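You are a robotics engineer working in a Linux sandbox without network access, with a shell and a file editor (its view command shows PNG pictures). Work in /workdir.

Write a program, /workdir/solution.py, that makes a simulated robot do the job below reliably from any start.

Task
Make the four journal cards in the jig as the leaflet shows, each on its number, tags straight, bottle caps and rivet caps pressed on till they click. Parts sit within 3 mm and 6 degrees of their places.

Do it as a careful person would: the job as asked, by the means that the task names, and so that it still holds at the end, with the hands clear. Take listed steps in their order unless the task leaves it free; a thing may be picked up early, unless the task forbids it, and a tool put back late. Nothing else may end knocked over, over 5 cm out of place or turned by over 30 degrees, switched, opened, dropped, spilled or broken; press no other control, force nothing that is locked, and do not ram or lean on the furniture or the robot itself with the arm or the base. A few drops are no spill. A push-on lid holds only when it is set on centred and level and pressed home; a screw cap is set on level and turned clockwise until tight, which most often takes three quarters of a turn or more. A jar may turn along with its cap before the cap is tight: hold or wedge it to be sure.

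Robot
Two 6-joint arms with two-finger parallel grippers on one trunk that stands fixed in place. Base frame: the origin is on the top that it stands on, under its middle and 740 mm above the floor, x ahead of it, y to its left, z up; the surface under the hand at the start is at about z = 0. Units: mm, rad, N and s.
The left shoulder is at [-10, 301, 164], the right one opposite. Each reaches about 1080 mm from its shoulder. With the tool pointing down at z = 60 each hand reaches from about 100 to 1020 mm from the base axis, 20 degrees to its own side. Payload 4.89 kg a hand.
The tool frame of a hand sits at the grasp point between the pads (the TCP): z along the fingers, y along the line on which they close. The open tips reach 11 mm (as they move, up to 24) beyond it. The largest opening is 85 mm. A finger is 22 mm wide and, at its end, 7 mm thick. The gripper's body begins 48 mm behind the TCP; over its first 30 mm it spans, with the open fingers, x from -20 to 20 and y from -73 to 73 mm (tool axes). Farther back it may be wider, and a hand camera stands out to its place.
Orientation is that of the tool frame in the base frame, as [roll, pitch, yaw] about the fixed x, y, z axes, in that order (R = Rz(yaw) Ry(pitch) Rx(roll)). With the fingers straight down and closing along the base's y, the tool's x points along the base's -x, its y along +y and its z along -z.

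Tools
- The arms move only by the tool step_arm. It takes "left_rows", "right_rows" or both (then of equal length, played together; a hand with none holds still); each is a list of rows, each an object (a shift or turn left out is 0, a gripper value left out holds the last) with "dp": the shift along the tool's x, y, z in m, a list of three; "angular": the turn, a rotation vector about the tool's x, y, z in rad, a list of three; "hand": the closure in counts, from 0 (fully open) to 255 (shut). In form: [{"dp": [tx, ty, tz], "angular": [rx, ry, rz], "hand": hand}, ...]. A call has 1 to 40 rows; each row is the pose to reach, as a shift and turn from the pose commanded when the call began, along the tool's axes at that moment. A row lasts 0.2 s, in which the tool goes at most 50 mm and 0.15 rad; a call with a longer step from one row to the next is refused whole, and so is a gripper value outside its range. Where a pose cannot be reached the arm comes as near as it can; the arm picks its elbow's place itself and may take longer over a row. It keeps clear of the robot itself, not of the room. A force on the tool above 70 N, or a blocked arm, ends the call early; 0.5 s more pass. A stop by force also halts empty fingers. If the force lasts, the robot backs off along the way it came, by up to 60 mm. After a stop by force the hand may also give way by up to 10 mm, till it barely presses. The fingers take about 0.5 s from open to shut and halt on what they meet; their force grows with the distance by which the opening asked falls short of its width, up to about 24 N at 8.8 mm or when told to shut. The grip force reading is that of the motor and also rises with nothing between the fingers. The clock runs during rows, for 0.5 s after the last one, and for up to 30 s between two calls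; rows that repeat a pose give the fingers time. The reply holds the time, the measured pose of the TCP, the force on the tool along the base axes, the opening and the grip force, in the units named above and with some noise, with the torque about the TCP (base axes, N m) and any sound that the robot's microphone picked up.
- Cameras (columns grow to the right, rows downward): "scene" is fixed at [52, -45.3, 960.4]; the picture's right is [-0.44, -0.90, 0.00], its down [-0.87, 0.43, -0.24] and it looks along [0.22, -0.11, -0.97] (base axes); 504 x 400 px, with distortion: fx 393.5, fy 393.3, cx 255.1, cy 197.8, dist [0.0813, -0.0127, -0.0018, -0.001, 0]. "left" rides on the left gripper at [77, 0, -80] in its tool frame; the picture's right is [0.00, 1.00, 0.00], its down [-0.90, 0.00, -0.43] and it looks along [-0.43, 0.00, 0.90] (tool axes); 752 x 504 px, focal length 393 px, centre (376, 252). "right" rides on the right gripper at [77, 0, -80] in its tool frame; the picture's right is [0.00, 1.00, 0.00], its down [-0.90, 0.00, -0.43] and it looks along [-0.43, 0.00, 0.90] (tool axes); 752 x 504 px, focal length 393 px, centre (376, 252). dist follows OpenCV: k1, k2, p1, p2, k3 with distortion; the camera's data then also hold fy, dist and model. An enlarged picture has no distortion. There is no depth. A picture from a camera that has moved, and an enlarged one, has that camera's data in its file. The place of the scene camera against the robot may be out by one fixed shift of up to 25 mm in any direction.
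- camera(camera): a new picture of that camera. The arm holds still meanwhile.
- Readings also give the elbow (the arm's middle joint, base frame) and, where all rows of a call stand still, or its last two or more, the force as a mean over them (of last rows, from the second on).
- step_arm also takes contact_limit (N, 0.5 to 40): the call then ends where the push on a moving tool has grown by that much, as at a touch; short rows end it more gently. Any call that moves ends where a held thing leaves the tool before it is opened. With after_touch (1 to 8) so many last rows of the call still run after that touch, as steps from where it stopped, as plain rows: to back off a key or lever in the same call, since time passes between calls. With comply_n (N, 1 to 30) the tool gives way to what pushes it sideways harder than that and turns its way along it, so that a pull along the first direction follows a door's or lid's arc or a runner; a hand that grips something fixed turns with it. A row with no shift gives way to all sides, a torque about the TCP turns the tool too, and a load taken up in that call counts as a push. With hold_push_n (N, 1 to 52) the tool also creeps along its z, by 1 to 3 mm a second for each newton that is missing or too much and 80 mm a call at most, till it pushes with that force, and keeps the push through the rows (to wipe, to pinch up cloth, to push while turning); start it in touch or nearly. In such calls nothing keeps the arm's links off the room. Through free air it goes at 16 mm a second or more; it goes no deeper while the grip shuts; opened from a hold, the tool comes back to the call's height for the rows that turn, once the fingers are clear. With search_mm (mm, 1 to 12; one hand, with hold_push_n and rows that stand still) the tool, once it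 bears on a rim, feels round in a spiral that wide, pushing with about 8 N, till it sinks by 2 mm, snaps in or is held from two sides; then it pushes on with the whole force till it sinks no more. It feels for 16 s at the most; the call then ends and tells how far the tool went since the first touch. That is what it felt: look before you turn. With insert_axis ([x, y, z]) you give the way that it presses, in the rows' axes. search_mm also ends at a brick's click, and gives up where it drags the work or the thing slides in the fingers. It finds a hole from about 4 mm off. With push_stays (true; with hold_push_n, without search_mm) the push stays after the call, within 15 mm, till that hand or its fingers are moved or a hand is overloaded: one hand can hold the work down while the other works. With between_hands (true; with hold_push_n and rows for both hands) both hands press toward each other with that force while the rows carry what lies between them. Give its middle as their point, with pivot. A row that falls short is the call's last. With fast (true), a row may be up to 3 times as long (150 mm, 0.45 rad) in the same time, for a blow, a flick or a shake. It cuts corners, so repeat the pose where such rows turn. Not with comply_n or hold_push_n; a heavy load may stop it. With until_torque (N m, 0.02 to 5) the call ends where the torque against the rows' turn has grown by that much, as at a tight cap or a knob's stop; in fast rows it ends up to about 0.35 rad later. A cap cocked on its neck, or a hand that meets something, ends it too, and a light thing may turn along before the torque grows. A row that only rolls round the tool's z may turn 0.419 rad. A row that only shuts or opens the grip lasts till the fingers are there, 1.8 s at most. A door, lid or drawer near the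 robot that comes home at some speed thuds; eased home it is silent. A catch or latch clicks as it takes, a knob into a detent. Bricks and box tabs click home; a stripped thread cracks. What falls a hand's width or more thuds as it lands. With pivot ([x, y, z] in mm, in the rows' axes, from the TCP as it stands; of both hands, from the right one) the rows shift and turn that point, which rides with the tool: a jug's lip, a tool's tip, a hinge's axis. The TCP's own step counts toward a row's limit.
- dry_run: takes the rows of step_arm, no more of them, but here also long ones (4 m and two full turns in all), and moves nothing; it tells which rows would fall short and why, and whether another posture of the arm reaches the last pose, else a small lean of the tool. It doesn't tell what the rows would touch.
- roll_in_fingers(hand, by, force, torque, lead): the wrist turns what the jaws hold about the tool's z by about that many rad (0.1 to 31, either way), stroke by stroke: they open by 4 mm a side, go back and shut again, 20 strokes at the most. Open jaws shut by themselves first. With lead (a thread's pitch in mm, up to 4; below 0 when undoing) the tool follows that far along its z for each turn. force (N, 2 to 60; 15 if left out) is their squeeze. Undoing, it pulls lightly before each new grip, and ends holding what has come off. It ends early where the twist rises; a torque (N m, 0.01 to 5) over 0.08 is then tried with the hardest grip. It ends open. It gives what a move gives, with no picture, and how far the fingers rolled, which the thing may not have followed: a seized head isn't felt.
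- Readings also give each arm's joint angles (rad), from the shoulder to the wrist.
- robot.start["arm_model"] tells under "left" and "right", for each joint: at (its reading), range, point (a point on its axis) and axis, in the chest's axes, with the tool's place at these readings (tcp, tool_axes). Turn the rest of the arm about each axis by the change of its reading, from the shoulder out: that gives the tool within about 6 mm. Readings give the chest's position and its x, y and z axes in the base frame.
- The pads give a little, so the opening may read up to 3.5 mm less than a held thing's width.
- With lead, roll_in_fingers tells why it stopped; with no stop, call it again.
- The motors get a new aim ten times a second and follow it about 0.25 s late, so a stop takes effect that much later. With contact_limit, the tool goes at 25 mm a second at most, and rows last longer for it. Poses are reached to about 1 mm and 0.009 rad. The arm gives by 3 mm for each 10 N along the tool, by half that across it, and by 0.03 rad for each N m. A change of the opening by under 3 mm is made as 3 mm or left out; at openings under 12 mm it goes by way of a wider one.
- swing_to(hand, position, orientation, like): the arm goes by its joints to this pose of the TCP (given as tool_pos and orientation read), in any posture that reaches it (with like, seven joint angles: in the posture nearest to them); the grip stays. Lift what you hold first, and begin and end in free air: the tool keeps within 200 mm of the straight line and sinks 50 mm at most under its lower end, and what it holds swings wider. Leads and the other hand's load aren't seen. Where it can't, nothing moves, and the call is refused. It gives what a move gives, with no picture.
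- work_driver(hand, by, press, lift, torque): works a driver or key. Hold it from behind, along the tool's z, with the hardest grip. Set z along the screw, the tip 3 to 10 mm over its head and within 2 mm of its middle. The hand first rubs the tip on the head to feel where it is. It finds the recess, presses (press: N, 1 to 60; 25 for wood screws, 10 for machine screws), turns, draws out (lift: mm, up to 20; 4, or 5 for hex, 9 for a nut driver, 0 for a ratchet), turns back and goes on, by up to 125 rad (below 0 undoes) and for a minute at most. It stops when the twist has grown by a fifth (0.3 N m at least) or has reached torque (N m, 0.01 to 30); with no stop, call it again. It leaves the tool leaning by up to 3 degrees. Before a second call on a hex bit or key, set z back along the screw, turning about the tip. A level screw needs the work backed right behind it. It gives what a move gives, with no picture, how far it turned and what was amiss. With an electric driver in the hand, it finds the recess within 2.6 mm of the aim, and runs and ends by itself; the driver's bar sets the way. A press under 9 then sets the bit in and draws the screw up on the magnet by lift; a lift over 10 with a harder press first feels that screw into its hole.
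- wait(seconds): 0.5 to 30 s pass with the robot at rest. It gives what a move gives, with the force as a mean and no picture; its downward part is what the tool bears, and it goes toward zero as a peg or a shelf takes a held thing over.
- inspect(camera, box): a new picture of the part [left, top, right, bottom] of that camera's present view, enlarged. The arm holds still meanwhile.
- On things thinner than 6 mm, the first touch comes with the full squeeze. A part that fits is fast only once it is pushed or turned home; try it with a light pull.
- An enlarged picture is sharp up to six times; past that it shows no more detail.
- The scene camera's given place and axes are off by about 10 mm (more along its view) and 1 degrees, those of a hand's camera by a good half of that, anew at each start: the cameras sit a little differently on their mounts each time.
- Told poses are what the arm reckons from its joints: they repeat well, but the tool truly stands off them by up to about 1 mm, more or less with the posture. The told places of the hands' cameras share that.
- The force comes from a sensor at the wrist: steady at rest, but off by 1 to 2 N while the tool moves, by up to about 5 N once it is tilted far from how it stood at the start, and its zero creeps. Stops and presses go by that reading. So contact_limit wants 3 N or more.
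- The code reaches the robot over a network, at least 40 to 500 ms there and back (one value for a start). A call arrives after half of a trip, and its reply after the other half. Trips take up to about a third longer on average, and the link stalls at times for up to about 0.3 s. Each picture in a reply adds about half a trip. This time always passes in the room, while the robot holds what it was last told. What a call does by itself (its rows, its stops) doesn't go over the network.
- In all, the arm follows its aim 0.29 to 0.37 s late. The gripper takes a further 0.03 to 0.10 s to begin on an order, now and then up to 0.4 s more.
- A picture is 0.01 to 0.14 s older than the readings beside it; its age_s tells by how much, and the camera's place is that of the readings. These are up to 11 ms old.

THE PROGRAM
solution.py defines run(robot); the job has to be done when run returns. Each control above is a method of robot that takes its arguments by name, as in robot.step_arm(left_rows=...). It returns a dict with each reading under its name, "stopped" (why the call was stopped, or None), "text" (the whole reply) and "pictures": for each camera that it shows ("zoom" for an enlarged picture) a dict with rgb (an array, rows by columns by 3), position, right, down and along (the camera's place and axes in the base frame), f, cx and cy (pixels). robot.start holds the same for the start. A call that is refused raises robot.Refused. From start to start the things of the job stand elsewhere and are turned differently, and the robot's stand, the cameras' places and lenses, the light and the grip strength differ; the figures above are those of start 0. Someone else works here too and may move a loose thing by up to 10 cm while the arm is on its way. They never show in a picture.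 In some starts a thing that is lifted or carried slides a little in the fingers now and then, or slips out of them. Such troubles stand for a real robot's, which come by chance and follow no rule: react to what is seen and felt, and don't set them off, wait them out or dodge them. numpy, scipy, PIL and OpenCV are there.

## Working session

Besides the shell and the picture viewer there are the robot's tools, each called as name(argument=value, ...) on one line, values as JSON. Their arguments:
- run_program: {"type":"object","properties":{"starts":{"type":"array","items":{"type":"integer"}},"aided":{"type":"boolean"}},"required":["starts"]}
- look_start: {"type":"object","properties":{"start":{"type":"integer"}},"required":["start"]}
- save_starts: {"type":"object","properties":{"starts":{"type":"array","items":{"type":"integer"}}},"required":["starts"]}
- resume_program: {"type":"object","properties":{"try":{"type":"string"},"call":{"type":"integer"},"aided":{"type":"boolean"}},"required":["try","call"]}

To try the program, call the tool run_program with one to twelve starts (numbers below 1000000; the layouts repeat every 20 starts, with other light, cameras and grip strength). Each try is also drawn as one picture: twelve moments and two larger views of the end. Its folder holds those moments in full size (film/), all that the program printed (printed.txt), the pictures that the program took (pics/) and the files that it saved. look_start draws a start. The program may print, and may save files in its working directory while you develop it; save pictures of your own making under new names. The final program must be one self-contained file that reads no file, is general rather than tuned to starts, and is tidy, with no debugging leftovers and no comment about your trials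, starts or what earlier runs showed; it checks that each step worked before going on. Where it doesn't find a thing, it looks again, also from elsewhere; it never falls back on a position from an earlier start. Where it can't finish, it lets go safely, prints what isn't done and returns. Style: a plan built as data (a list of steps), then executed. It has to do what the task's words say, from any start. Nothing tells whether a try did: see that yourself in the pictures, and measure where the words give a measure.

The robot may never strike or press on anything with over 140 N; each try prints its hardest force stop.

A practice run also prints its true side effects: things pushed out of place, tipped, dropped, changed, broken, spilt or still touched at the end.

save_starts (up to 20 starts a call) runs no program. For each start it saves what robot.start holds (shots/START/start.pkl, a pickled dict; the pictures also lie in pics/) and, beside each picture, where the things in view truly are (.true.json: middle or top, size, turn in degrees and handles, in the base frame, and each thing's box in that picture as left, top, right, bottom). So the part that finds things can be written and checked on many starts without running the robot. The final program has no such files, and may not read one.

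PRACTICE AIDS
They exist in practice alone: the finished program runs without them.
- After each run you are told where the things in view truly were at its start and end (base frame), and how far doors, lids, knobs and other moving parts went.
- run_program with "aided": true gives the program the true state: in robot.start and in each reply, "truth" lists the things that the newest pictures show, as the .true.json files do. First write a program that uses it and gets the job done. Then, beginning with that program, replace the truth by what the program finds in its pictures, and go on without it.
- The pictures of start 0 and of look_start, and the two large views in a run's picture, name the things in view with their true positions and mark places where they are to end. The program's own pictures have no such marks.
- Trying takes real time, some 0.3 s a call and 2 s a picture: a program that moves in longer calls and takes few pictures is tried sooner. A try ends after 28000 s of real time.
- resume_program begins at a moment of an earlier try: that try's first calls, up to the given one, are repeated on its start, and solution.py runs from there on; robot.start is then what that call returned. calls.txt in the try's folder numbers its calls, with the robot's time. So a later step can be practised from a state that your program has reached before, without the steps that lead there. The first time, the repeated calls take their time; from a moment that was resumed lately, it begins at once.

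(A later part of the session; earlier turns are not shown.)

```bash
cd /workdir && wc -l src/*.py dev/*.py && cat build.sh && cat src/a_head.py src/b_kit.py
```

```text
   100 src/a_head.py
   126 src/b_kit.py
   108 src/c_kin.py
    49 src/d_room.py
   314 src/e_shot.py
   228 src/f_hand.py
    96 src/g_hold.py
   300 src/h_cell.py
   137 src/hh_plan.py
   251 src/i_work.py
    51 dev/base.py
    74 dev/cal1.py
    80 dev/dbg.py
    28 dev/dbg_survey.py
    23 dev/e1.py
    22 dev/e2.py
    38 dev/e3.py
    23 dev/e4.py
    56 dev/e5.py
    25 dev/e6.py
    19 dev/e7.py
    13 dev/e8.py
    16 dev/e9.py
     4 dev/ed.py
    19 dev/kin.py
    31 dev/meas.py
    11 dev/mont.py
    59 dev/off.py
    20 dev/stats.py
    11 dev/t1.py
     8 dev/t2.py
    15 dev/t_cal.py
    28 dev/t_dry.py
    12 dev/t_kin.py
     9 dev/t_l.py
    14 dev/t_map.py
    30 dev/t_mast.py
    29 dev/t_mast2.py
    16 dev/t_parts.py
    40 dev/t_plan.py
    15 dev/t_room.py
  2548 total
#!/bin/bash
cd /workdir; if [ "$1" = final ]; then cat src/*.py > solution.py; else cat src/*.py dev/dbg.py > solution.py; fi; python -c "import solution" && wc -l solution.py
"""Assemble four journal cards in their jig with a two-armed robot.

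Lengths are in mm, angles in rad, forces in N; places are in the base frame.
"""
import itertools
from contextlib import suppress
from dataclasses import dataclass, field, replace

import cv2
import numpy as np
from scipy import ndimage, optimize
from scipy.sparse.csgraph import dijkstra
from scipy.spatial.distance import cdist
from scipy.spatial.transform import Rotation

UP = np.array([0.0, 0.0, 1.0])
DEG = np.pi / 180


class Trouble(Exception):
    """A step did not go as planned."""


class Dropped(Trouble):
    """A carried part has left the fingers."""


class Missing(Trouble):
    """A part is nowhere to be seen."""


# ---------------------------------------------------------------- geometry

def rot(vector):
    return Rotation.from_rotvec(vector).as_matrix()


def rotvec(matrix):
    return Rotation.from_matrix(matrix).as_rotvec()


def turn(yaw):
    c, s = np.cos(yaw), np.sin(yaw)
    return np.array([[c, -s, 0.0], [s, c, 0.0], [0.0, 0.0, 1.0]])


def wrap(angle, period=2 * np.pi):
    return (angle + period / 2) % period - period / 2


def at_height(point, z):
    return np.array([point[0], point[1], z], float)


def spun(angle):
    return Pose.flat(0, 0, 0, angle)


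def pointing(yaw, lean=0.0):
    """Tool axes for fingers down, the camera behind the heading yaw, leaning ahead."""
    return turn(yaw) @ rot([0, -lean, 0]) @ np.diag([-1.0, 1.0, -1.0])


@dataclass
class Pose:
    p: np.ndarray
    R: np.ndarray = field(default_factory=lambda: np.eye(3))

    @staticmethod
    def flat(x, y, z, yaw=0.0):
        return Pose(np.array([x, y, z], float), turn(yaw))

    @property
    def yaw(self):
        return np.arctan2(self.R[1, 0], self.R[0, 0])

    @property
    def tilt(self):
        return np.arccos(np.clip(self.R[2, 2], -1, 1))

    def __matmul__(self, other):
        if isinstance(other, Pose):
            return Pose(self.p + self.R @ other.p, self.R @ other.R)
        return np.asarray(other, float) @ self.R.T + self.p

    def inverse(self):
        return Pose(-self.R.T @ self.p, self.R.T)

    def shifted(self, by):
        return Pose(self.p + by, self.R)

    def toward(self, other, share):
        return Pose(self.p + share * (other.p - self.p),
                    self.R @ rot(share * rotvec(self.R.T @ other.R)))

    def apart(self, other):
        """Distance and angle to another pose."""
        return np.linalg.norm(other.p - self.p), np.linalg.norm(rotvec(self.R.T @ other.R))




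# ---------------------------------------------------------------- the kit

def ring(radius, z, x=0.0, count=48):
    """Edge points (place, direction) anticlockwise round a level circle."""
    angles = np.arange(count) * 2 * np.pi / count
    c, s = np.cos(angles), np.sin(angles)
    return np.stack([x + radius * c, radius * s, z + 0 * c, -s, c, 0 * c], axis=1)


def loop(corners, z, step):
    """Edge points along a level polygon whose corners run anticlockwise."""
    points = []
    corners = np.array(corners, float)
    for one, two in zip(corners, np.roll(corners, -1, axis=0)):
        length = np.linalg.norm(two - one)
        count = max(1, round(length / step))
        along = (two - one) / length
        points += [[*(one + (k + 0.5) / count * (two - one)), z, *along, 0] for k in range(count)]
    return np.array(points)


def petals(z):
    """Edge points round a daisy's twelve petals."""
    t = np.linspace(-80, 80, 11) * DEG
    place = np.stack([14.2 + 4.8 * np.cos(t), 3.33 * np.sin(t), z + 0 * t], axis=1)
    along = np.stack([-4.8 * np.sin(t), 3.33 * np.cos(t), 0 * t], axis=1)
    along /= np.linalg.norm(along, axis=1, keepdims=True)
    return np.vstack([np.hstack([place @ turn(a).T, along @ turn(a).T]) for a in np.arange(12) * 30 * DEG])


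@dataclass(eq=False)
class Kind:
    """The shape of a sort of thing; its frame sits in the middle of its foot."""
    name: str
    size: tuple
    marks: np.ndarray       # edges on its top
    rims: np.ndarray        # stacked outlines, of which the outermost one shows
    period: float           # the turn after which its edges look the same; 0 if round
    round: bool = False
    under: np.ndarray = None    # edges on its underside
    tilts: tuple = (0.0,)       # at which it can rest on a level surface

    @property
    def radius(self):
        return self.size[0] / 2 if self.round else np.hypot(*self.size[:2]) / 2

    @property
    def height(self):
        return self.size[2]

    def stance(self, tilt):
        """Its pose when it is tilted by this angle and rests with its middle over the origin."""
        axes = rot([0, tilt, 0])
        return Pose(-np.array([axes[0, 2] * self.height / 2, 0, (self.rims[..., :3] @ axes[2]).min()]), axes)


def slab(name, size, step=2.0, corners=None, marks=(), period=np.pi):
    x, y, z = size[0] / 2, size[1] / 2, size[2]
    corners = corners or [(x, y), (-x, y), (-x, -y), (x, -y)]
    top = loop(corners, z, step)
    return Kind(name, size, np.vstack([top, *marks]), np.array([top, loop(corners, 0, step)]), period)


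def lathed(name, size, profile, marks, tilts=(0.0,)):
    rims = np.array([ring(r, z) for r, z in profile])
    return Kind(name, size, marks, rims, 0, True, np.vstack([rims[0, ::2], ring(2.8, 0, count=24)]), tilts)


TAG_HOLE = -12.0
PLATE = slab('jig', (236, 180, 12), 4)
POCKET = slab('pocket', (70, 40, 8))
REST = slab('card rest', (208, 270, 9), 4)
BOARD = slab('daisy board', (164, 272, 9), 4)
CARD = slab('card', (88, 56, 3))
TAG = slab('tag', (38, 18, 3), 1, [(19, 9), (-15, 9), (-19, 5), (-19, -5), (-15, -9), (19, -9)],
           [ring(5, 3, TAG_HOLE, 24), ring(3, 3, TAG_HOLE, 16)], 2 * np.pi)
DAISY = Kind('daisy', (38, 38, 3), np.vstack([petals(3), ring(3, 3, count=16)]),
             np.array([petals(3), petals(0)]), 30 * DEG, True)
CAP = lathed('bottle cap', (29, 29, 8), [(14.6, 0), (14.5, 2.5), (13.6, 5.8), (12.7, 7.3), (10.5, 7.9)],
             ring(7.1, 8.4))
RIVET = lathed('rivet cap', (13, 13, 10), [(6.5, 0), (6.5, 6.5), (6, 8), (5, 9.2), (3, 10)],
               np.empty((0, 6)), (0.0, np.pi / 2, np.pi))

POCKET_PLACES = [(-55, 46), (55, 46), (-55, -46), (55, -46)]
POCKETS = Kind('pockets', (180, 132, 8), np.vstack([POCKET.marks + [x, y, 0, 0, 0, 0] for x, y in POCKET_PLACES]),
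               np.hstack([POCKET.rims + [x, y, 0, 0, 0, 0] for x, y in POCKET_PLACES]), np.pi)
DAISY_POST, TAG_POST = (-20.0, 0.0), (11.0, -15.0)
POST_SIZE = (5, 5, 8)
GUIDE_HEIGHT = 13.0
LEAFLET_WIDTH, LEAFLET_LENGTH, LEAFLET_SLOPE = 420.0, 297.0, 57 * DEG

POCKET_DIGIT, CARD_DIGIT = ((0, 0), (7.25, 11.35)), ((27, 11.7), (5.45, 8.7))
DIGITS = {
    3: '+#####+. #+..###. #....##+ ....+##+ ....###. ..####.. '
       '...+###. .....### .....### #....### #...+##+ ######+.',
    5: '+######. +######. +#...... ++...... +#...... +######. '
       '.....### .....### .....### #....### #...+##+ ######+.',
    8: '.+####+. +##..##+ ###..### ###..### +##..##+ .+####+. '
       '+##..##. ###..### ##+..+## ##+..### ###..### .#####+.',
    9: '.+####.. +##..##. ###..### ###..### ###..### ###..### '
       '.####### .....### .....### ++...##+ ++..+##. +####+..'}
DAISY_COLOURS = {'white': (1.0, 1.0, 1.0), 'yellow': (1.0, 0.85, 0.15),
                 'orange': (1.0, 0.47, 0.12), 'pink': (1.0, 0.48, 0.65)}


@dataclass(eq=False)
class Thing:
    kind: Kind
    pose: Pose
    label: object = None    # a card's or pocket's number, a daisy's colour
    rough: bool = False     # whether its height and tilt are mere guesses

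    def __str__(self):
        return self.kind.name if self.label is None else f'{self.kind.name} {self.label}'

    @property
    def top(self):
        return self.pose @ [0, 0, self.kind.height]

    @property
    def middle(self):
        return self.pose @ [0, 0, self.kind.height / 2]
```

```bash
cd /workdir && cat src/c_kin.py src/d_room.py
```

```text
# ---------------------------------------------------------------- the arm's shape

UPPER_ARM, FOREARM, WRIST_REACH, TOOL_LENGTH = 425.0, 392.0, 100.0, 242.0
SHOULDER_SIDE, FOREARM_SIDE, WRIST_SIDE = 138.0, 7.0, 134.0
FOLDED = 2.8
OPEN = 85.0
PAD_WIDTH, PAD_THICKNESS = 22.0, 7.0
CAMERA_MOUNT = Pose(np.array([77.0, 0.0, -80.0]),
                    rot([0, -25.5 * DEG, 0]) @ turn(np.pi / 2))


def tip_reach(gap):
    """How far the fingertips stand beyond the TCP at an opening."""
    return np.sqrt(57.15 ** 2 - (gap / 2 - 5.5) ** 2) - 32.85


def hand_balls(gap):
    """Balls (x, y, z, radius) in the tool frame over the hand's body, and over its fingers."""
    tip, half = tip_reach(gap), gap / 2
    body = [(0, 0, z, 43) for z in (-135, -115)]
    body += [(80, y, z, 22) for y in (-8, 8) for z in (-95, -108)]
    body += [(-41, y, z, 16) for y in (-9, 9) for z in (-88, -110)]
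    fingers = []
    for side in (-1, 1):
        body += [(0, side * 20, -72, 26), (0, side * (50 + gap / 10), tip - 88, 20),
                 (0, side * (half + 20), tip - 53, 18)]
        for x in (-1, 0, 1):
            fingers += [(7.5 * x, side * (half + 3.5), tip - 3.5, 3.5)]
            fingers += [(11 * x, side * (half + out), tip, 0) for out in (0, PAD_THICKNESS)]
            fingers += [(5 * x, side * (half + 6), tip - back, 6.5) for back in (12, 22, 32)]
    return np.array(body, float), np.array(fingers, float)


class Linkage:
    """Kinematics of one arm; the left one is the mirror image of the right one."""

    def __init__(self, model, chest):
        self.base = np.array(chest, float) + model['point'][0]
        self.mirror = np.array([1.0, model['axis'][0][2], 1.0]).round()
        self.limits = np.delete(np.array(model['range'], float), 2, axis=0)

    def joints(self, pose):
        """Joint angles for a tool pose; NaN if it is out of reach."""
        x, z = pose.R[:, 0] * self.mirror, pose.R[:, 2] * self.mirror
        wrist = (pose.p - self.base) * self.mirror - TOOL_LENGTH * z
        radius = np.hypot(wrist[0], wrist[1])
        if radius < WRIST_SIDE + 5:
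            return np.full(6, np.nan)
        pan = np.arctan2(wrist[1], wrist[0]) - np.arcsin(WRIST_SIDE / radius)
        c, s = np.cos(pan), np.sin(pan)
        frame = np.array([[c, s, 0], [-s, c, 0], [0, 0, 1]])
        x, z, wrist = frame @ x, frame @ z, frame @ wrist
        slope = np.arctan2(-z[0], -z[2])
        a = np.array([np.cos(slope), 0, -np.sin(slope)])
        out, up = wrist[0] - WRIST_REACH * a[0], wrist[2] - WRIST_REACH * a[2]
        bend = (out ** 2 + up ** 2 - UPPER_ARM ** 2 - FOREARM ** 2) / (2 * UPPER_ARM * FOREARM)
        if abs(bend) > 1:
            return np.full(6, np.nan)
        elbow = np.arccos(bend)
        lift = np.arctan2(out, up) - np.arctan2(FOREARM * np.sin(elbow), UPPER_ARM + FOREARM * bend)
        b = np.array([z[1] * a[2], z[2] * a[0] - z[0] * a[2], -z[1] * a[0]])
        return np.array([pan, lift, elbow, lift + elbow - slope, np.arccos(z[1]),
                         np.arctan2(-x @ b, -x @ a)])

    def slack(self, q):
        """Least distance of the joints from their limits and from a stretched or folded elbow."""
        q = np.atleast_2d(q)
        ends = np.minimum(q - self.limits[:, 0], self.limits[:, 1] - q).min(axis=1)
        return np.min([ends, (q[:, 2] - 0.2) / 2, FOLDED - q[:, 2]], axis=0)

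    def frames(self, q):
        """Shoulder axis, elbow, wrist joints, wrist axis, TCP and tool axes for rows of angles."""
        q = np.atleast_2d(q)[:, :, None]
        zero = 0 * q[:, 0]
        u = np.hstack([np.cos(q[:, 0]), np.sin(q[:, 0]), zero])
        v = np.hstack([-np.sin(q[:, 0]), np.cos(q[:, 0]), zero])
        bent, slope = q[:, 1] + q[:, 2], q[:, 1] + q[:, 2] - q[:, 3]
        elbow = UPPER_ARM * (np.sin(q[:, 1]) * u + np.cos(q[:, 1]) * UP) + FOREARM_SIDE * v
        first = elbow + FOREARM * (np.sin(bent) * u + np.cos(bent) * UP)
        a = np.cos(slope) * u - np.sin(slope) * UP
        second = first + (WRIST_SIDE - FOREARM_SIDE) * v
        z = np.cos(q[:, 4]) * v + np.sin(q[:, 4]) * np.cross(v, a)
        x = -np.cos(q[:, 5]) * a - np.sin(q[:, 5]) * np.cross(z, a)
        tcp = second + WRIST_REACH * a + TOOL_LENGTH * z
        v, a, x, z = (w * self.mirror for w in (v, a, x, z))
        elbow, first, second, tcp = (w * self.mirror + self.base for w in (elbow, first, second, tcp))
        return v, elbow, first, second, a, tcp, np.stack([x, np.cross(z, x), z], axis=-1)

    def poses(self, q):
        return [Pose(p, R) for p, R in zip(*self.frames(q)[-2:])]

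    def balls(self, q, gap):
        """Centres (a row for each posture) and radii of balls over the parts of the arm."""
        v, elbow, first, second, a, tcp, axes = self.frames(q)
        z, base = axes[:, :, 2], self.base + 0 * v
        shoulder, knee = base + SHOULDER_SIDE * v, elbow + (SHOULDER_SIDE - FOREARM_SIDE) * v

        def rods(*spans):
            centres = [one + t * (two - one) for one, two, _, n in spans for t in np.linspace(0, 1, n)]
            return np.stack(centres, axis=1), np.array([r for _, _, r, n in spans for _ in range(n)])

        body, fingers = ((tcp[:, None] + np.einsum('nij,mj->nmi', axes, b[:, :3]), b[:, 3]) for b in hand_balls(gap))
        root = shoulder + 0.25 * (knee - shoulder)
        return {'column': rods((base - 150 * UP, base - 50 * UP, 70, 3), (base, shoulder, 64, 3), (shoulder, root, 58, 3)),
                'arm': rods((root, knee, 58, 7), (knee, elbow + 8 * v, 60, 3), (elbow, first, 42, 8)),
                'wrist': rods((first - 18 * v, second, 46, 4), (second - 15 * a, second + WRIST_REACH * a, 46, 3),
                              (tcp - (TOOL_LENGTH + 15) * z, tcp - 160 * z, 46, 3)),
                'body': body, 'fingers': fingers}


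# ---------------------------------------------------------------- obstacles

@dataclass(eq=False)
class Solid:
    """A box or upright cylinder; its pose sits in the middle of its foot."""
    pose: Pose
    size: tuple
    round: bool = False


def block(low, high):
    low, high = np.array(low, float), np.array(high, float)
    return Solid(Pose(at_height((low + high) / 2, low[2])), high - low)


def solids_of(thing):
    """The solids that a thing is made of."""
    pose, kind = thing.pose, thing.kind
    solids = [Solid(pose, kind.size, kind.round)]
    if kind is CARD:
        solids += [Solid(pose @ Pose.flat(*post, CARD.height), POST_SIZE, True) for post in (DAISY_POST, TAG_POST)]
    if kind is POCKET:
        for sx, sy in itertools.product((-1, 1), repeat=2):
            solids += [Solid(pose @ Pose.flat(sx * 40.4, sy * 30.3, 0), (15.8, 3.6, GUIDE_HEIGHT)),
                       Solid(pose @ Pose.flat(sx * 46.4, sy * 24.3, 0), (3.8, 15.6, GUIDE_HEIGHT))]
    return solids


class Obstacles:
    """Distances to a set of solids and balls."""

    def __init__(self, solids, balls):
        self.half = np.array([s.size for s in solids], float) / 2
        self.axes = np.array([s.pose.R for s in solids])
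        middles = np.array([s.pose @ [0, 0, s.size[2] / 2] for s in solids])
        self.origin = np.einsum('sj,sjk->sk', middles, self.axes)
        self.bend = self.half[:, 0] * [s.round for s in solids]
        self.balls = balls

    def distance(self, points):
        local = points @ self.axes.transpose(1, 0, 2).reshape(3, -1)
        beyond = np.abs(local.reshape(len(points), -1, 3) - self.origin) - self.half
        x, y, z = beyond[..., 0] + self.bend, beyond[..., 1] + self.bend, beyond[..., 2]
        flat = np.hypot(np.maximum(x, 0), np.maximum(y, 0)) + np.minimum(np.maximum(x, y), 0) - self.bend
        solid = np.hypot(np.maximum(flat, 0), np.maximum(z, 0)) + np.minimum(np.maximum(flat, z), 0)
        centres, radii = self.balls
        return np.minimum(solid.min(axis=1), (cdist(points, centres) - radii).min(axis=1))
```

```bash
cd /workdir && cat src/e_shot.py src/f_hand.py
```

```text
# ---------------------------------------------------------------- pictures

class Shot:
    """A picture of a hand camera, with what stood in front of that camera."""

    def __init__(self, picture, hand, blockers, load=()):
        self.rgb = np.asarray(picture['rgb'], np.float32)
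        self.tone = cv2.GaussianBlur(np.sqrt(self.rgb + 4), (0, 0), 0.7)
        axes = np.array([picture[name] for name in ('right', 'down', 'along')], float).T
        self.told = Pose(np.array(picture['position'], float), Rotation.from_matrix(axes).as_matrix())
        self.focal = picture['f']
        self.middle = np.array([picture['cx'], picture['cy']]) - 0.5
        self.hand, self.blockers, self.load = hand, blockers, load
        self.noise = np.median(np.linalg.norm(self.tone[:, 2:] - self.tone[:, :-2], axis=2)) / 2

    @property
    def pose(self):
        return self.told @ self.hand.correction

    def project(self, points):
        local = self.pose.inverse() @ points
        return self.middle + self.focal * local[..., :2] / np.maximum(local[..., 2:], 1)

    def pixel_size(self, point):
        return (self.pose.inverse() @ point)[..., 2] / self.focal

    def shows(self, points, blockers=()):
        """Which points lie in the picture with nothing known in front of them."""
        pixels = self.project(points)
        free = ((pixels > 2) & (pixels < np.array(self.rgb.shape[1::-1]) - 3)).all(axis=-1)
        for solid in [*self.blockers, *blockers]:
            into = solid.pose.inverse()
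            eye = into @ self.pose.p
            rays = into @ points - eye + 1e-9
            half = np.array(solid.size) / 2
            low, high = (half * [-1, -1, 0] - eye) / rays, (half * [1, 1, 2] - eye) / rays
            enters, leaves = np.minimum(low, high).max(axis=-1), np.maximum(low, high).min(axis=-1)
            free &= (enters > leaves) | (enters > 1) | (leaves < 0)
        return free

    @staticmethod
    def read(image, pixels):
        pixels = pixels.astype(np.float32)
        flat = pixels.reshape(len(pixels), -1, 2)
        values = cv2.remap(image, flat[..., 0], flat[..., 1], cv2.INTER_LINEAR, borderMode=cv2.BORDER_REPLICATE)
        return values.reshape(*pixels.shape[:-1], 3)

    def colours(self, points):
        return self.read(self.rgb, self.project(points))

    def patch(self, plane, half, cell):
        """The picture laid on a plane (rows along its x, columns along its y), and where that holds."""
        x, y = (np.arange(-round(h / cell), round(h / cell) + 1) * cell for h in half)
        points = plane @ np.stack(np.meshgrid(x, y, [0.0], indexing='ij'), axis=-1)[:, :, 0]
        blur = 0.4 * cell / max(self.pixel_size(plane.p), 1e-3)
        image = cv2.GaussianBlur(self.rgb, (0, 0), min(blur, 8)) if blur > 0.6 else self.rgb
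        free = self.shows(points[::3, ::3]).astype(np.uint8)
        free = cv2.erode(cv2.resize(free, (len(y), len(x)), interpolation=cv2.INTER_NEAREST), np.ones((5, 5)))
        return self.read(image, self.project(points)), free > 0

    def grain(self, plane, half, cell):
        """Directions of the edges on a plane, as complex numbers with twice their angle."""
        image, free = self.patch(plane, half, cell)
        tone = cv2.GaussianBlur(np.sqrt(image + 4), (0, 0), 0.7)
        slope = np.gradient(tone, axis=0) + 1j * np.gradient(tone, axis=1)
        power = (np.abs(slope) ** 2).sum(axis=2)
        floor = 6 * np.median(power[free]) + 0.002 if free.any() else 1
        return ndimage.gaussian_filter((slope ** 2).sum(axis=2) / (power + floor) * free, 0.6), free

    def outline(self, kind, pose):
        """The edges of a thing that face this camera, in the thing's frame."""
        eye = pose.inverse() @ self.pose.p
        if kind.period:
            rays = kind.rims[..., :3] - eye
            outward = np.cross(kind.rims[..., 3:], UP)
            outermost = np.argmax((rays * outward).sum(axis=2) / np.abs(rays[..., 2]), axis=0)
            rim = kind.rims[outermost, np.arange(len(outermost))]
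            return np.vstack([kind.marks, rim[rim[:, 2] < kind.height]])
        cloud = kind.rims[..., :3].reshape(-1, 3)
        pixels = self.project(pose @ cloud)
        hull = cv2.convexHull(pixels.astype(np.float32), returnPoints=False)[:, 0]
        hull = np.append(hull, hull[0])
        way = np.cumsum([0, *np.linalg.norm(np.diff(pixels[hull], axis=0), axis=1)])
        stops = np.linspace(0, way[-1], 97)
        places = np.stack([np.interp(stops, way, axis) for axis in cloud[hull].T], axis=1)
        along = places[2::2] - places[:-2:2]
        rim = np.hstack([places[1::2], along / (np.linalg.norm(along, axis=1, keepdims=True) + 1e-9)])
        return np.vstack([rim, kind.marks if eye[2] > 0 else kind.under])

    def trace(self, thing, reach, blockers=()):
        """Find a thing's edges near where its pose puts them.

        Gives the points, the way across the edge at each (square to the line of sight),
        how far along that way the edge shows, and how clearly.
        """
        edges = self.outline(thing.kind, thing.pose)
        blockers = blockers if thing is self.hand.load else [*blockers, *self.load]
        edges = edges[self.shows(thing.pose @ edges[:, :3], blockers)]
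        if len(edges) < 3:
            return np.empty((0, 3)), np.empty((0, 3)), np.empty(0), np.empty(0)
        seen = self.pose.inverse() @ thing.pose
        places, along = seen @ edges[:, :3], edges[:, 3:] @ seen.R.T
        across = np.cross(along, places)
        across /= np.linalg.norm(across, axis=1, keepdims=True)
        pixel = places[:, 2].mean() / self.focal
        blur = max(0.7 * pixel, reach / 8, 0.06)
        steps = np.arange(-round(2 * reach / blur) - 5, round(2 * reach / blur) + 6) * blur / 2
        points = (places[:, None, None] + steps[:, None, None] * across[:, None, None]
                  + np.linspace(-0.4, 0.4, 5)[:, None] * along[:, None, None])
        profile = self.read(self.tone, self.middle + self.focal * points[..., :2] / points[..., 2:]).mean(axis=2)
        rise = np.linalg.norm(ndimage.gaussian_filter1d(profile, 2, axis=1, order=1, mode='nearest'), axis=2)
        peaks = (rise >= np.roll(rise, 1, axis=1)) & (rise >= np.roll(rise, -1, axis=1))
        merit = np.sqrt(rise) * peaks * np.exp(-(steps / reach) ** 2)
        best, row = 1 + np.argmax(merit[:, 1:-1], axis=1), np.arange(len(edges))
        before, at, after = rise[row, best - 1], rise[row, best], rise[row, best + 1]
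        shift = np.clip(0.5 * (before - after) / (before - 2 * at + after - 1e-9), -1, 1)
        contrast = 5 * at * peaks[row, best]
        clarity = contrast ** 2 / (contrast ** 2 + (0.15 + 2 * self.noise) ** 2)
        return thing.pose @ edges[:, :3], across @ self.pose.R.T, steps[best] + shift * blur / 2, clarity


def seek(shot, kind, centre, reach, cell, yaws=None, count=1):
    """The likeliest poses, with their scores, of a thing standing near centre and at its height."""
    if yaws is None:
        yaws = np.linspace(0, kind.period, 1 + int(kind.period * kind.radius / cell / 2.5), endpoint=False)
    plane = Pose(centre + kind.height * UP)
    edges = kind.marks
    if not len(edges):
        eye = shot.pose.p - centre
        rays = shot.outline(kind, Pose(centre))[:, :3] - eye
        places = eye + rays * (kind.height - eye[2]) / rays[:, 2:]
        edges = np.hstack([places, np.roll(places, -1, axis=0) - np.roll(places, 1, axis=0)])
    size = int(np.linalg.norm(edges[:, :2], axis=1).max() / cell) + 2
    grain, _ = shot.grain(plane, np.broadcast_to(reach, 2) + size * cell, cell)
    grain = np.dstack([grain.real, grain.imag]).astype(np.float32)
    scores = []
    for yaw in yaws:
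        cells = np.round(edges[:, :3] @ turn(yaw).T / cell).astype(int) + size
        doubled = 2 * (np.arctan2(edges[:, 4], edges[:, 3]) + yaw) + np.pi
        template = np.zeros((2 * size + 1, 2 * size + 1, 2), np.float32)
        np.add.at(template, (cells[:, 0], cells[:, 1]), np.stack([np.cos(doubled), np.sin(doubled)], axis=1))
        scores.append(cv2.matchTemplate(grain, template, cv2.TM_CCORR) / len(edges))
    score = np.max(scores, axis=0)
    peaks = np.argwhere(score == ndimage.maximum_filter(score, int(min(kind.size[:2]) / cell / 2) * 2 + 1))
    peaks = sorted(map(tuple, peaks), key=lambda peak: -score[peak])[:count]
    return [(Pose(centre + at_height((peak - (np.array(score.shape) - 1) / 2) * cell, 0),
                  turn(yaws[np.argmax([s[peak] for s in scores])])), score[peak]) for peak in peaks]


LEVEL = (5, 5, 0, 0, 0, 0.2)
UPRIGHT = (5, 5, 8, 0, 0, 0.2)
LOOSE = (5, 5, 8, 0.15, 0.15, 0.2)


def nudge(twist):
    return Pose(twist[:3], rot(twist[3:]))


def fit(thing, shots, slack, reach=2.0, blockers=()):
    """Move a thing till its edges lie on those in the shots; gives the share of them that was found.

    slack is how far the thing may be out, along and about the base axes.
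    """
    stiffness, moved = (np.array(slack) + 1e-6) ** -2, np.zeros(6)
    finest = max(0.4, *(shot.pixel_size(thing.top) for shot in shots))
    for span in [*np.geomspace(max(reach, 2 * finest), finest, 5), finest]:
        rows, gaps, weights, shares = [], [], [], []
        for shot in shots:
            points, across, gap, clarity = shot.trace(thing, span, blockers)
            rows.append(np.hstack([across, np.cross(points - thing.middle, across)]))
            gaps.append(gap)
            weights.append(clarity * 20 / (20 + len(gap)))
            shares.append(np.sum(clarity * (np.abs(gap) < 0.7 * span)) / max(len(gap), 24))
        rows, gaps, weights = np.vstack(rows), np.concatenate(gaps), np.concatenate(weights)
        step = np.zeros(6)
        for width in span * np.array([1, 0.6, 0.45, 0.4]):
            trust = weights / (1 + ((gaps - rows @ step) / width) ** 2) ** 2 / (0.3 * span) ** 2
            step = np.linalg.solve(rows.T * trust @ rows + np.diag(stiffness),
                                   rows.T @ (trust * gaps) - moved * stiffness)
        moved += step
        thing.pose = Pose(thing.middle + step[:3], rot(step[3:])) @ thing.pose.shifted(-thing.middle)
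    return min(shares)


def read_digit(shot, plane, half):
    """The digit printed round a plane's origin, and how well it matches."""
    x, y = np.meshgrid((np.arange(32) - 15.5) / 16 * half[0], (23.5 - np.arange(48)) / 24 * half[1])
    matches = []
    for dx, dy in itertools.product((-0.7, 0, 0.7), repeat=2):
        light = shot.colours(plane @ np.dstack([x + dx, y + dy, 0 * x])).max(axis=2)
        ink = -np.minimum(light, np.percentile(light, 60)).reshape(12, 4, 8, 4).mean(axis=(1, 3)).ravel()
        ink = (ink - ink.mean()) / (ink.std() + 1)
        for digit, drawing in DIGITS.items():
            model = np.array(['.+#'.index(c) for c in drawing.replace(' ', '')])
            matches.append((np.mean(ink * (model - model.mean())) / model.std(), digit))
    return max(matches)[::-1]


def read_number(shot, thing, place, half):
    """Label a thing by its digit and turn its frame so that the digit is upright; gives the match."""
    readings = [(read_digit(shot, pose @ Pose.flat(*place, thing.kind.height), half), pose)
                for pose in (thing.pose, thing.pose @ spun(np.pi))]
    (thing.label, match), thing.pose = max(
        readings, key=lambda reading: reading[0][1] + 0.1 * np.cos(reading[1].yaw + np.pi / 2))
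    return match


def find_jig(shot):
    """The rough pose of the blue plate in a wide picture, or None."""
    plane, half, cell = Pose.flat(400, 0, PLATE.height), np.array([400, 900]), 3
    image, free = shot.patch(plane, half, cell)
    blue = ndimage.binary_closing(free & (image[..., 2] > 1.3 * image[..., 0] + 10))
    labels, count = ndimage.label(blue)
    for label in 1 + np.argsort(-np.bincount(labels.ravel())[1:])[:3]:
        middle, size, angle = cv2.minAreaRect(np.argwhere(labels == label).astype(np.float32))
        if np.allclose(sorted(size, reverse=True), np.divide(PLATE.size[:2], cell), rtol=0.13):
            yaw = angle * DEG + (size[0] < size[1]) * np.pi / 2
            place = (np.array(middle) - (np.array(blue.shape) - 1) / 2) * cell
            return plane @ Pose.flat(*place, 0, wrap(yaw + np.pi / 2, np.pi) - np.pi / 2)
    return None


def find_border(shot, guess, reach, length, ends):
    """Where the wood of the table meets something paler, near a guess whose x points at that thing.

    With ends, wood is to show again past both ends of the border. Gives its pose and contrast.
    """
    cell, band = 2, 5
    template = np.ones((2 * band, round(length / cell) + 6 * band * ends), np.float32)
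    template[band:, 3 * band * ends:template.shape[1] - 3 * band * ends] = -1
    half = np.add(reach, np.multiply(template.shape, cell / 2))
    best = (0, guess)
    for turns in (np.arange(-12, 13, 2), np.arange(-1.5, 2, 0.5)):
        for plane in [Pose(guess.p, best[1].R @ turn(angle * DEG)) for angle in turns]:
            image, free = shot.patch(plane, half, cell)
            wood = (image[..., 0] - image[..., 2]) / (image[..., 0] + image[..., 2] + 10)
            wood = (np.clip(wood - (np.percentile(wood[free], 85) - 0.2), -0.15, 0.15) * free if free.any() else 0 * wood)
            score = cv2.matchTemplate(wood.astype(np.float32), template, cv2.TM_CCORR) / template.size / 0.15
            peak = np.unravel_index(score.argmax(), score.shape)
            if score[peak] > best[0]:
                best = (score[peak], plane @ Pose.flat(*(peak - (np.array(score.shape) - 1) / 2) * cell, 0))
    return best[::-1]


def align_camera(hand, shots, jig):
    """Find how a camera sits on its mount, and where the pockets are, from shots taken all round them.

    Gives the root mean square of what is left over.
    """
    sightings = []
    for shot in shots:
        yaws = jig.pose.yaw + np.arange(-5, 6) * DEG
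        seen = Thing(POCKETS, seek(shot, POCKETS, jig.pose.p, 24, 1.5, yaws)[0][0])
        if fit(seen, [shot], LOOSE, 3) > 0.4:
            points = POCKETS.marks[::4, :3]
            points = points[shot.shows(seen.pose @ points)]
            sightings.append((shot.told, points, shot.pose.inverse() @ (seen.pose @ points)))
    if len(sightings) < 4:
        return np.inf

    def unpack(x):
        return nudge(x[:6]), jig.pose @ Pose.flat(x[6], x[7], 0, x[8])

    def misses(x):
        correction, pose = unpack(x)
        result = [0.2 * x[:6] / [10, 10, 10, 0.01, 0.01, 0.01]]
        for told, points, local in sightings:
            model = (told @ correction).inverse() @ (pose @ points)
            result.append((model[:, :2] * local[:, 2:] / model[:, 2:] - local[:, :2]).ravel())
        return np.concatenate(result)

    solution = optimize.least_squares(misses, np.zeros(9), x_scale='jac', loss='soft_l1', f_scale=0.3)
    hand.correction, jig.pose = unpack(solution.x)
    return np.sqrt(np.mean(solution.fun ** 2))


def tint(shot, thing, radius, x=0.0, z=None):
    """The colours, white balanced, on a circle on top of a thing."""
    points = ring(radius, thing.kind.height if z is None else z, x, 24)[:, :3]
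    return shot.colours(thing.pose @ points) / shot.hand.white + 0.01


def recognise(shot, thing):
    """Whether a thing has the looks of its kind; cards and daisies get their label."""
    if thing.kind is CARD:
        return read_number(shot, thing, *CARD_DIGIT) > 0.6
    if thing.kind is DAISY:
        colour = np.median(tint(shot, thing, 9), axis=0)
        thing.label = min(DAISY_COLOURS, key=lambda name: np.linalg.norm(colour / colour[0] - DAISY_COLOURS[name]))
        thing.pose = thing.pose @ spun(wrap(thing.pose.yaw, DAISY.period) - thing.pose.yaw - np.pi / 2)
        return True
    if thing.kind is CAP:
        disc, skirt = (np.median(tint(shot, thing, radius), axis=0) for radius in (4, 9.5))
        return disc[2] < 0.5 * disc[0] and skirt[2] > 1.2 * skirt[0]
    if thing.kind is TAG:
        eyelet, body = (np.median(tint(shot, thing, radius, TAG_HOLE), axis=0) for radius in (4, 6.2))
        return eyelet[1] < 0.66 * eyelet[0] and 0.7 < body[1] / body[0] < 1.05
    upright = Thing(RIVET, Pose(thing.middle))
    brass = np.vstack([tint(shot, upright, radius, z=2) for radius in (0.8, 2, 3.2, 4.4)])
    red, green, blue = np.median(brass, axis=0)
    return green - blue > 0.37 * red and brass[:, 1].max() > 1.45 * np.percentile(brass[:, 1], 15)


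def spot(shot, kind, centre, reach):
    """The parts of a kind that a shot shows near centre and at about its height, the clearest first."""
    found, cell = [], 1.5 if kind is CARD else 1.0
    for pose, score in seek(shot, kind, centre, reach, cell, count=8):
        if score > 0.28:
            thing = Thing(kind, seek(shot, kind, pose.p, 4, 0.7 * cell, [pose.yaw])[0][0])
            if fit(thing, [shot], LEVEL, 2) > 0.45 and recognise(shot, thing):
                found.append(thing)
    return found


# ---------------------------------------------------------------- a hand

MARGINS = {'arm': 8, 'wrist': 8, 'body': 3, 'fingers': 0}


def vantage(axes, point, distance, ahead, aside=0.0):
    """The tool pose whose camera sees a point from that far, at those angles to the tool's z."""
    ray = np.array([-np.tan(ahead), np.tan(aside), 1])
    return Pose(point - axes @ (distance * ray / np.linalg.norm(ray) + CAMERA_MOUNT.p), axes)


def line(start, end, step):
    distance, angle = start.apart(end)
    count = 1 + int(max(distance / step, angle / 0.1))
    return [start.toward(end, k / count) for k in range(1, count + 1)]


class Hand:
    """One arm with its gripper and camera."""

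    def __init__(self, robot, side):
        self.robot, self.side = robot, side
        self.arm = Linkage(robot.start['arm_model'][side], robot.start['chest position'])
        self.lens = robot.start['pictures'][side]
        self.home = Pose(self.arm.base + [140, -np.sign(self.arm.base[1]) * WRIST_SIDE, 396], pointing(0))
        self.correction, self.aligned = Pose(np.zeros(3)), False
        self.white = np.ones(3)
        self.load, self.hold = None, None
        self.heard = ''
        self.take_readings(robot.start)
        self.aim, self.trail = self.pose, []

    def take_readings(self, reply):
        self.pose = Pose(np.array(reply[f'{self.side}_tool_pos'], float),
                         Rotation.from_euler('xyz', reply[f'{self.side}_orientation']).as_matrix())
        self.angles = np.delete(np.array(reply[f'{self.side}_joint angles'], float), 2)
        self.force = np.array(reply[f'{self.side}_force'], float)
        self.gap = reply[f'{self.side}_finger_gap']
        self.heard += str(reply.get('heard', ''))

    # ---- moving

    def play(self, poses, gap=None, **limits):
        """Run through poses, one row each; tells why the robot stopped early, if it did."""
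        for first in range(0, len(poses), 40):
            path = [self.aim] + poses[first:first + 40]
            steps = [self.aim.inverse() @ pose for pose in path[1:]]
            rows = [{'dp': (step.p / 1000).tolist(), 'angular': rotvec(step.R).tolist()} for step in steps]
            if gap is not None:
                rows[0]['hand'] = int(np.clip(round(255 * (1 - gap / OPEN)), 0, 255))
            try:
                reply = self.robot.step_arm(**{f'{self.side}_rows': rows}, **limits)
            except self.robot.Refused as refusal:
                raise Trouble(f'a move was refused: {refusal}') from refusal
            self.take_readings(reply)
            self.aim = path[-1]
            if reply['stopped']:
                passed = [pose for one, two in zip(path, path[1:]) for pose in [one] + line(one, two, 0.3)]
                self.aim = min(passed, key=lambda pose: np.dot(pose.apart(self.pose), [1, 100]))
                return reply['stopped']
        return None

    def follow(self, poses, gap=None):
        """Run through poses in free air and make sure that the hand got there."""
        stop = self.play(poses + poses[-1:], gap)
        distance, angle = self.pose.apart(poses[-1])
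        self.check_grip()
        if stop or distance > 1.6 or angle > 0.012:
            self.aim = self.pose
            if stop or distance > 15 or angle > 0.06:
                raise Trouble(f'the {self.side} arm did not get to its pose ({stop or "out of reach"})')
            self.play(line(self.aim, poses[-1], 20) + poses[-1:])

    def settle(self, target, tolerance=0.45):
        """Go straight to a pose and correct the aim till the hand is there."""
        self.follow(line(self.aim, target, 15))
        for _ in range(4):
            error = target.p - self.pose.p
            if np.hypot(error[0], error[1]) <= tolerance:
                return
            self.aim = self.aim.shifted(-0.7 * error)
            self.play([target, target])

    def feel(self, stops, limit, step=1.5):
        """Creep through poses; tells whether something was touched on the way."""
        poses = [pose for one, two in zip([self.aim] + stops, stops) for pose in line(one, two, step)]
        stop = self.play(poses, contact_limit=limit)
        self.check_grip()
        if not stop and self.pose.apart(stops[-1])[0] > limit / 2 + 1:
            self.aim = self.pose
            raise Trouble(f'the {self.side} arm does not reach down there')
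        return bool(stop)

    def rise(self):
        """Draw the fingers straight back till they clear all the parts."""
        if self.aim.p[2] < HOVER - 3:
            start = self.aim.shifted(9 * UP)
            self.follow(line(self.aim, start, 5) + line(start, hovering(start), 14))

    def grip(self, gap):
        self.play([self.aim] * 3, gap)

    @property
    def carried(self):
        """The pose of the part in the fingers."""
        return self.pose @ self.hold.tool.inverse()

    def check_grip(self):
        if self.load and self.gap < HANDLING[self.load.kind].width - 3:
            raise Dropped(f'the {self.load} is not in the fingers')

    # ---- planning

    def clearance(self, poses, gap, obstacles):
        """The least room, in each pose, round the fingers and round the rest of the arm."""
        result = np.full((2, len(poses)), -np.inf)
        angles = np.array([self.arm.joints(pose) for pose in poses])
        within = self.arm.slack(angles) > 0.05
        if not within.any():
            return result
        balls = self.arm.balls(angles[within], gap)
        room = {}
        for name, margin in MARGINS.items():
            centres, radii = balls[name]
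            distance = obstacles.distance(centres.reshape(-1, 3)).reshape(len(centres), -1)
            room[name] = (distance - radii).min(axis=1) - margin
        for one, two in itertools.product(('body', 'fingers'), ('column', 'arm')):
            between = np.linalg.norm(balls[one][0][:, :, None] - balls[two][0][:, None], axis=3)
            room[one, two] = (between - balls[one][1][:, None] - balls[two][1]).min(axis=(1, 2)) - 30
        result[:, within] = room.pop('fingers'), np.min(list(room.values()), axis=0)
        return result

    def effort(self, pose):
        """How far the joints have to turn to a pose."""
        return np.abs(self.arm.joints(pose) - self.angles).max()

    def bulk(self, pose, margin=0.0):
        """Centres and radii of balls over the whole arm with the tool in a pose."""
        balls = self.arm.balls(self.arm.joints(pose), self.gap).values()
        return np.vstack([centres[0] for centres, _ in balls]), np.concatenate([radii for _, radii in balls]) + margin

    def leg(self, start, end, level):
        """Poses from one to another as the joints would go or, if level, swinging evenly round the base."""
        ends = np.array([self.arm.joints(start), self.arm.joints(end)])
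        one, two = start.p - self.arm.base, end.p - self.arm.base
        sweep = wrap(np.arctan2(two[1], two[0]) - np.arctan2(one[1], one[0]))
        two = turn(-sweep) @ two
        count = 1 + int(np.abs(ends[1] - ends[0]).max() / 0.12)
        while True:
            shares = np.arange(1, count + 1) / count
            poses = self.arm.poses(ends[0] + shares[:, None] * (ends[1] - ends[0]))
            if level:
                poses = [Pose(self.arm.base + turn(t * sweep) @ (one + t * (two - one)), pose.R)
                         for t, pose in zip(shares, poses)]
            steps = np.max([a.apart(b) for a, b in zip([start] + poses, poses)], axis=0)
            excess = np.max(steps / [28 if self.load else 42, 0.13])
            if excess <= 1:
                return poses
            count = 1 + int(count * excess)

    def route(self, goal, gap, obstacles):
        """Poses that lead to a goal clear of everything, by way of other stops if need be; or None."""
        stops = [self.aim, goal, self.home]
        for pose in stops[:2]:
            inward = at_height(self.arm.base - pose.p, 0)
            ways = -pose.R[:, 2], UP, inward / np.linalg.norm(inward), [1, 0, 0], [0, -np.sign(pose.p[1]), 0]
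            stops += [pose.shifted(np.multiply(way, length)) for way in ways for length in (70, 180)]
            stops += [Pose(np.array([350, 0.8 * pose.p[1] + y, z]), pointing(other.yaw + np.pi))
                      for other in stops[:2] for y in (0, 0.3 * self.arm.base[1]) for z in (130, 320)]
        stops += self.trail
        room = self.clearance(stops, gap, obstacles).min(axis=0)
        needed = min(8, *(room[:2] - 1))
        if not np.isfinite(needed) or room[1] < -7:
            return None
        stops = [stop for stop, free in zip(stops, room >= needed) if free]
        angles = np.array([self.arm.joints(stop) for stop in stops])
        lengths, legs = 1 + cdist(angles, angles), {}
        while True:
            before = dijkstra(lengths, indices=1, return_predecessors=True)[1]
            poses, at = [], 0
            if before[at] < 0:
                return None
            while at != 1:
                hop = at, before[at]
                if hop not in legs:
                    tries = (self.leg(stops[hop[0]], stops[hop[1]], level) for level in (True, False))
                    legs[hop] = next((leg for leg in tries if self.clearance(leg, gap, obstacles).min() >= needed), None)
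                if not legs[hop]:
                    lengths[hop] = lengths[hop[::-1]] = np.inf
                    break
                poses, at = poses + poses[-1:] + legs[hop], hop[1]
            else:
                return poses

    # ---- looking

    def hidden(self, pose, points, solids):
        """The share of the points that the arm or these solids hide from the camera."""
        shares = np.linspace(0.03, 0.6, 12)[:, None, None]
        rays = (points + shares * (pose @ CAMERA_MOUNT.p - points)).reshape(-1, 3)
        return (Obstacles(solids, self.bulk(pose)).distance(rays).reshape(len(shares), -1) < 0).any(axis=0).mean()

    def blockers(self, pose):
        """The parts of the gripper that are in front of the camera."""
        tip, half = tip_reach(self.gap), self.gap / 2
        boxes = [block((-21, -76, tip - 110), (21, 76, tip - 62))]
        for side in (-1, 1):
            for inner, outer, width, back, front in ((0, 14, 13, 40, -2), (-1, 24, 15, 52, 30), (-1, 45, 19, 64, 46)):
                low, high = sorted((side * (half + inner), side * (half + outer)))
                boxes.append(block((-width, low, tip - back), (width, high, tip - front)))
        return [Solid(pose @ box.pose, box.size) for box in boxes]

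    def shoot(self, points=None):
        """A picture enlarged to take in these points, or the whole view."""
        size = np.array(self.lens['rgb'].shape[1::-1], float)
        middle, half = size / 2, size / 2
        if points is not None:
            local = (self.pose @ CAMERA_MOUNT @ self.correction).inverse() @ points
            pixels = self.lens['f'] * local[:, :2] / np.maximum(local[:, 2:], 1) + [self.lens['cx'], self.lens['cy']]
            low, high = np.clip(pixels.min(axis=0), 0, size), np.clip(pixels.max(axis=0), 0, size)
            half = size / 2 * np.clip(((high - low) / size).max(), 1 / 6, 1)
            middle = np.clip((low + high) / 2, half, size - half)
        box = [int(round(v)) for v in (*(middle - half), *(middle + half))]
        picture = self.robot.inspect(camera=self.side, box=box)['pictures']['zoom']
        load = [Solid(self.carried @ Pose(-2 * UP), np.add(self.load.kind.size, 4))] if self.load else []
        return Shot(picture, self, self.blockers(self.pose), load)
```

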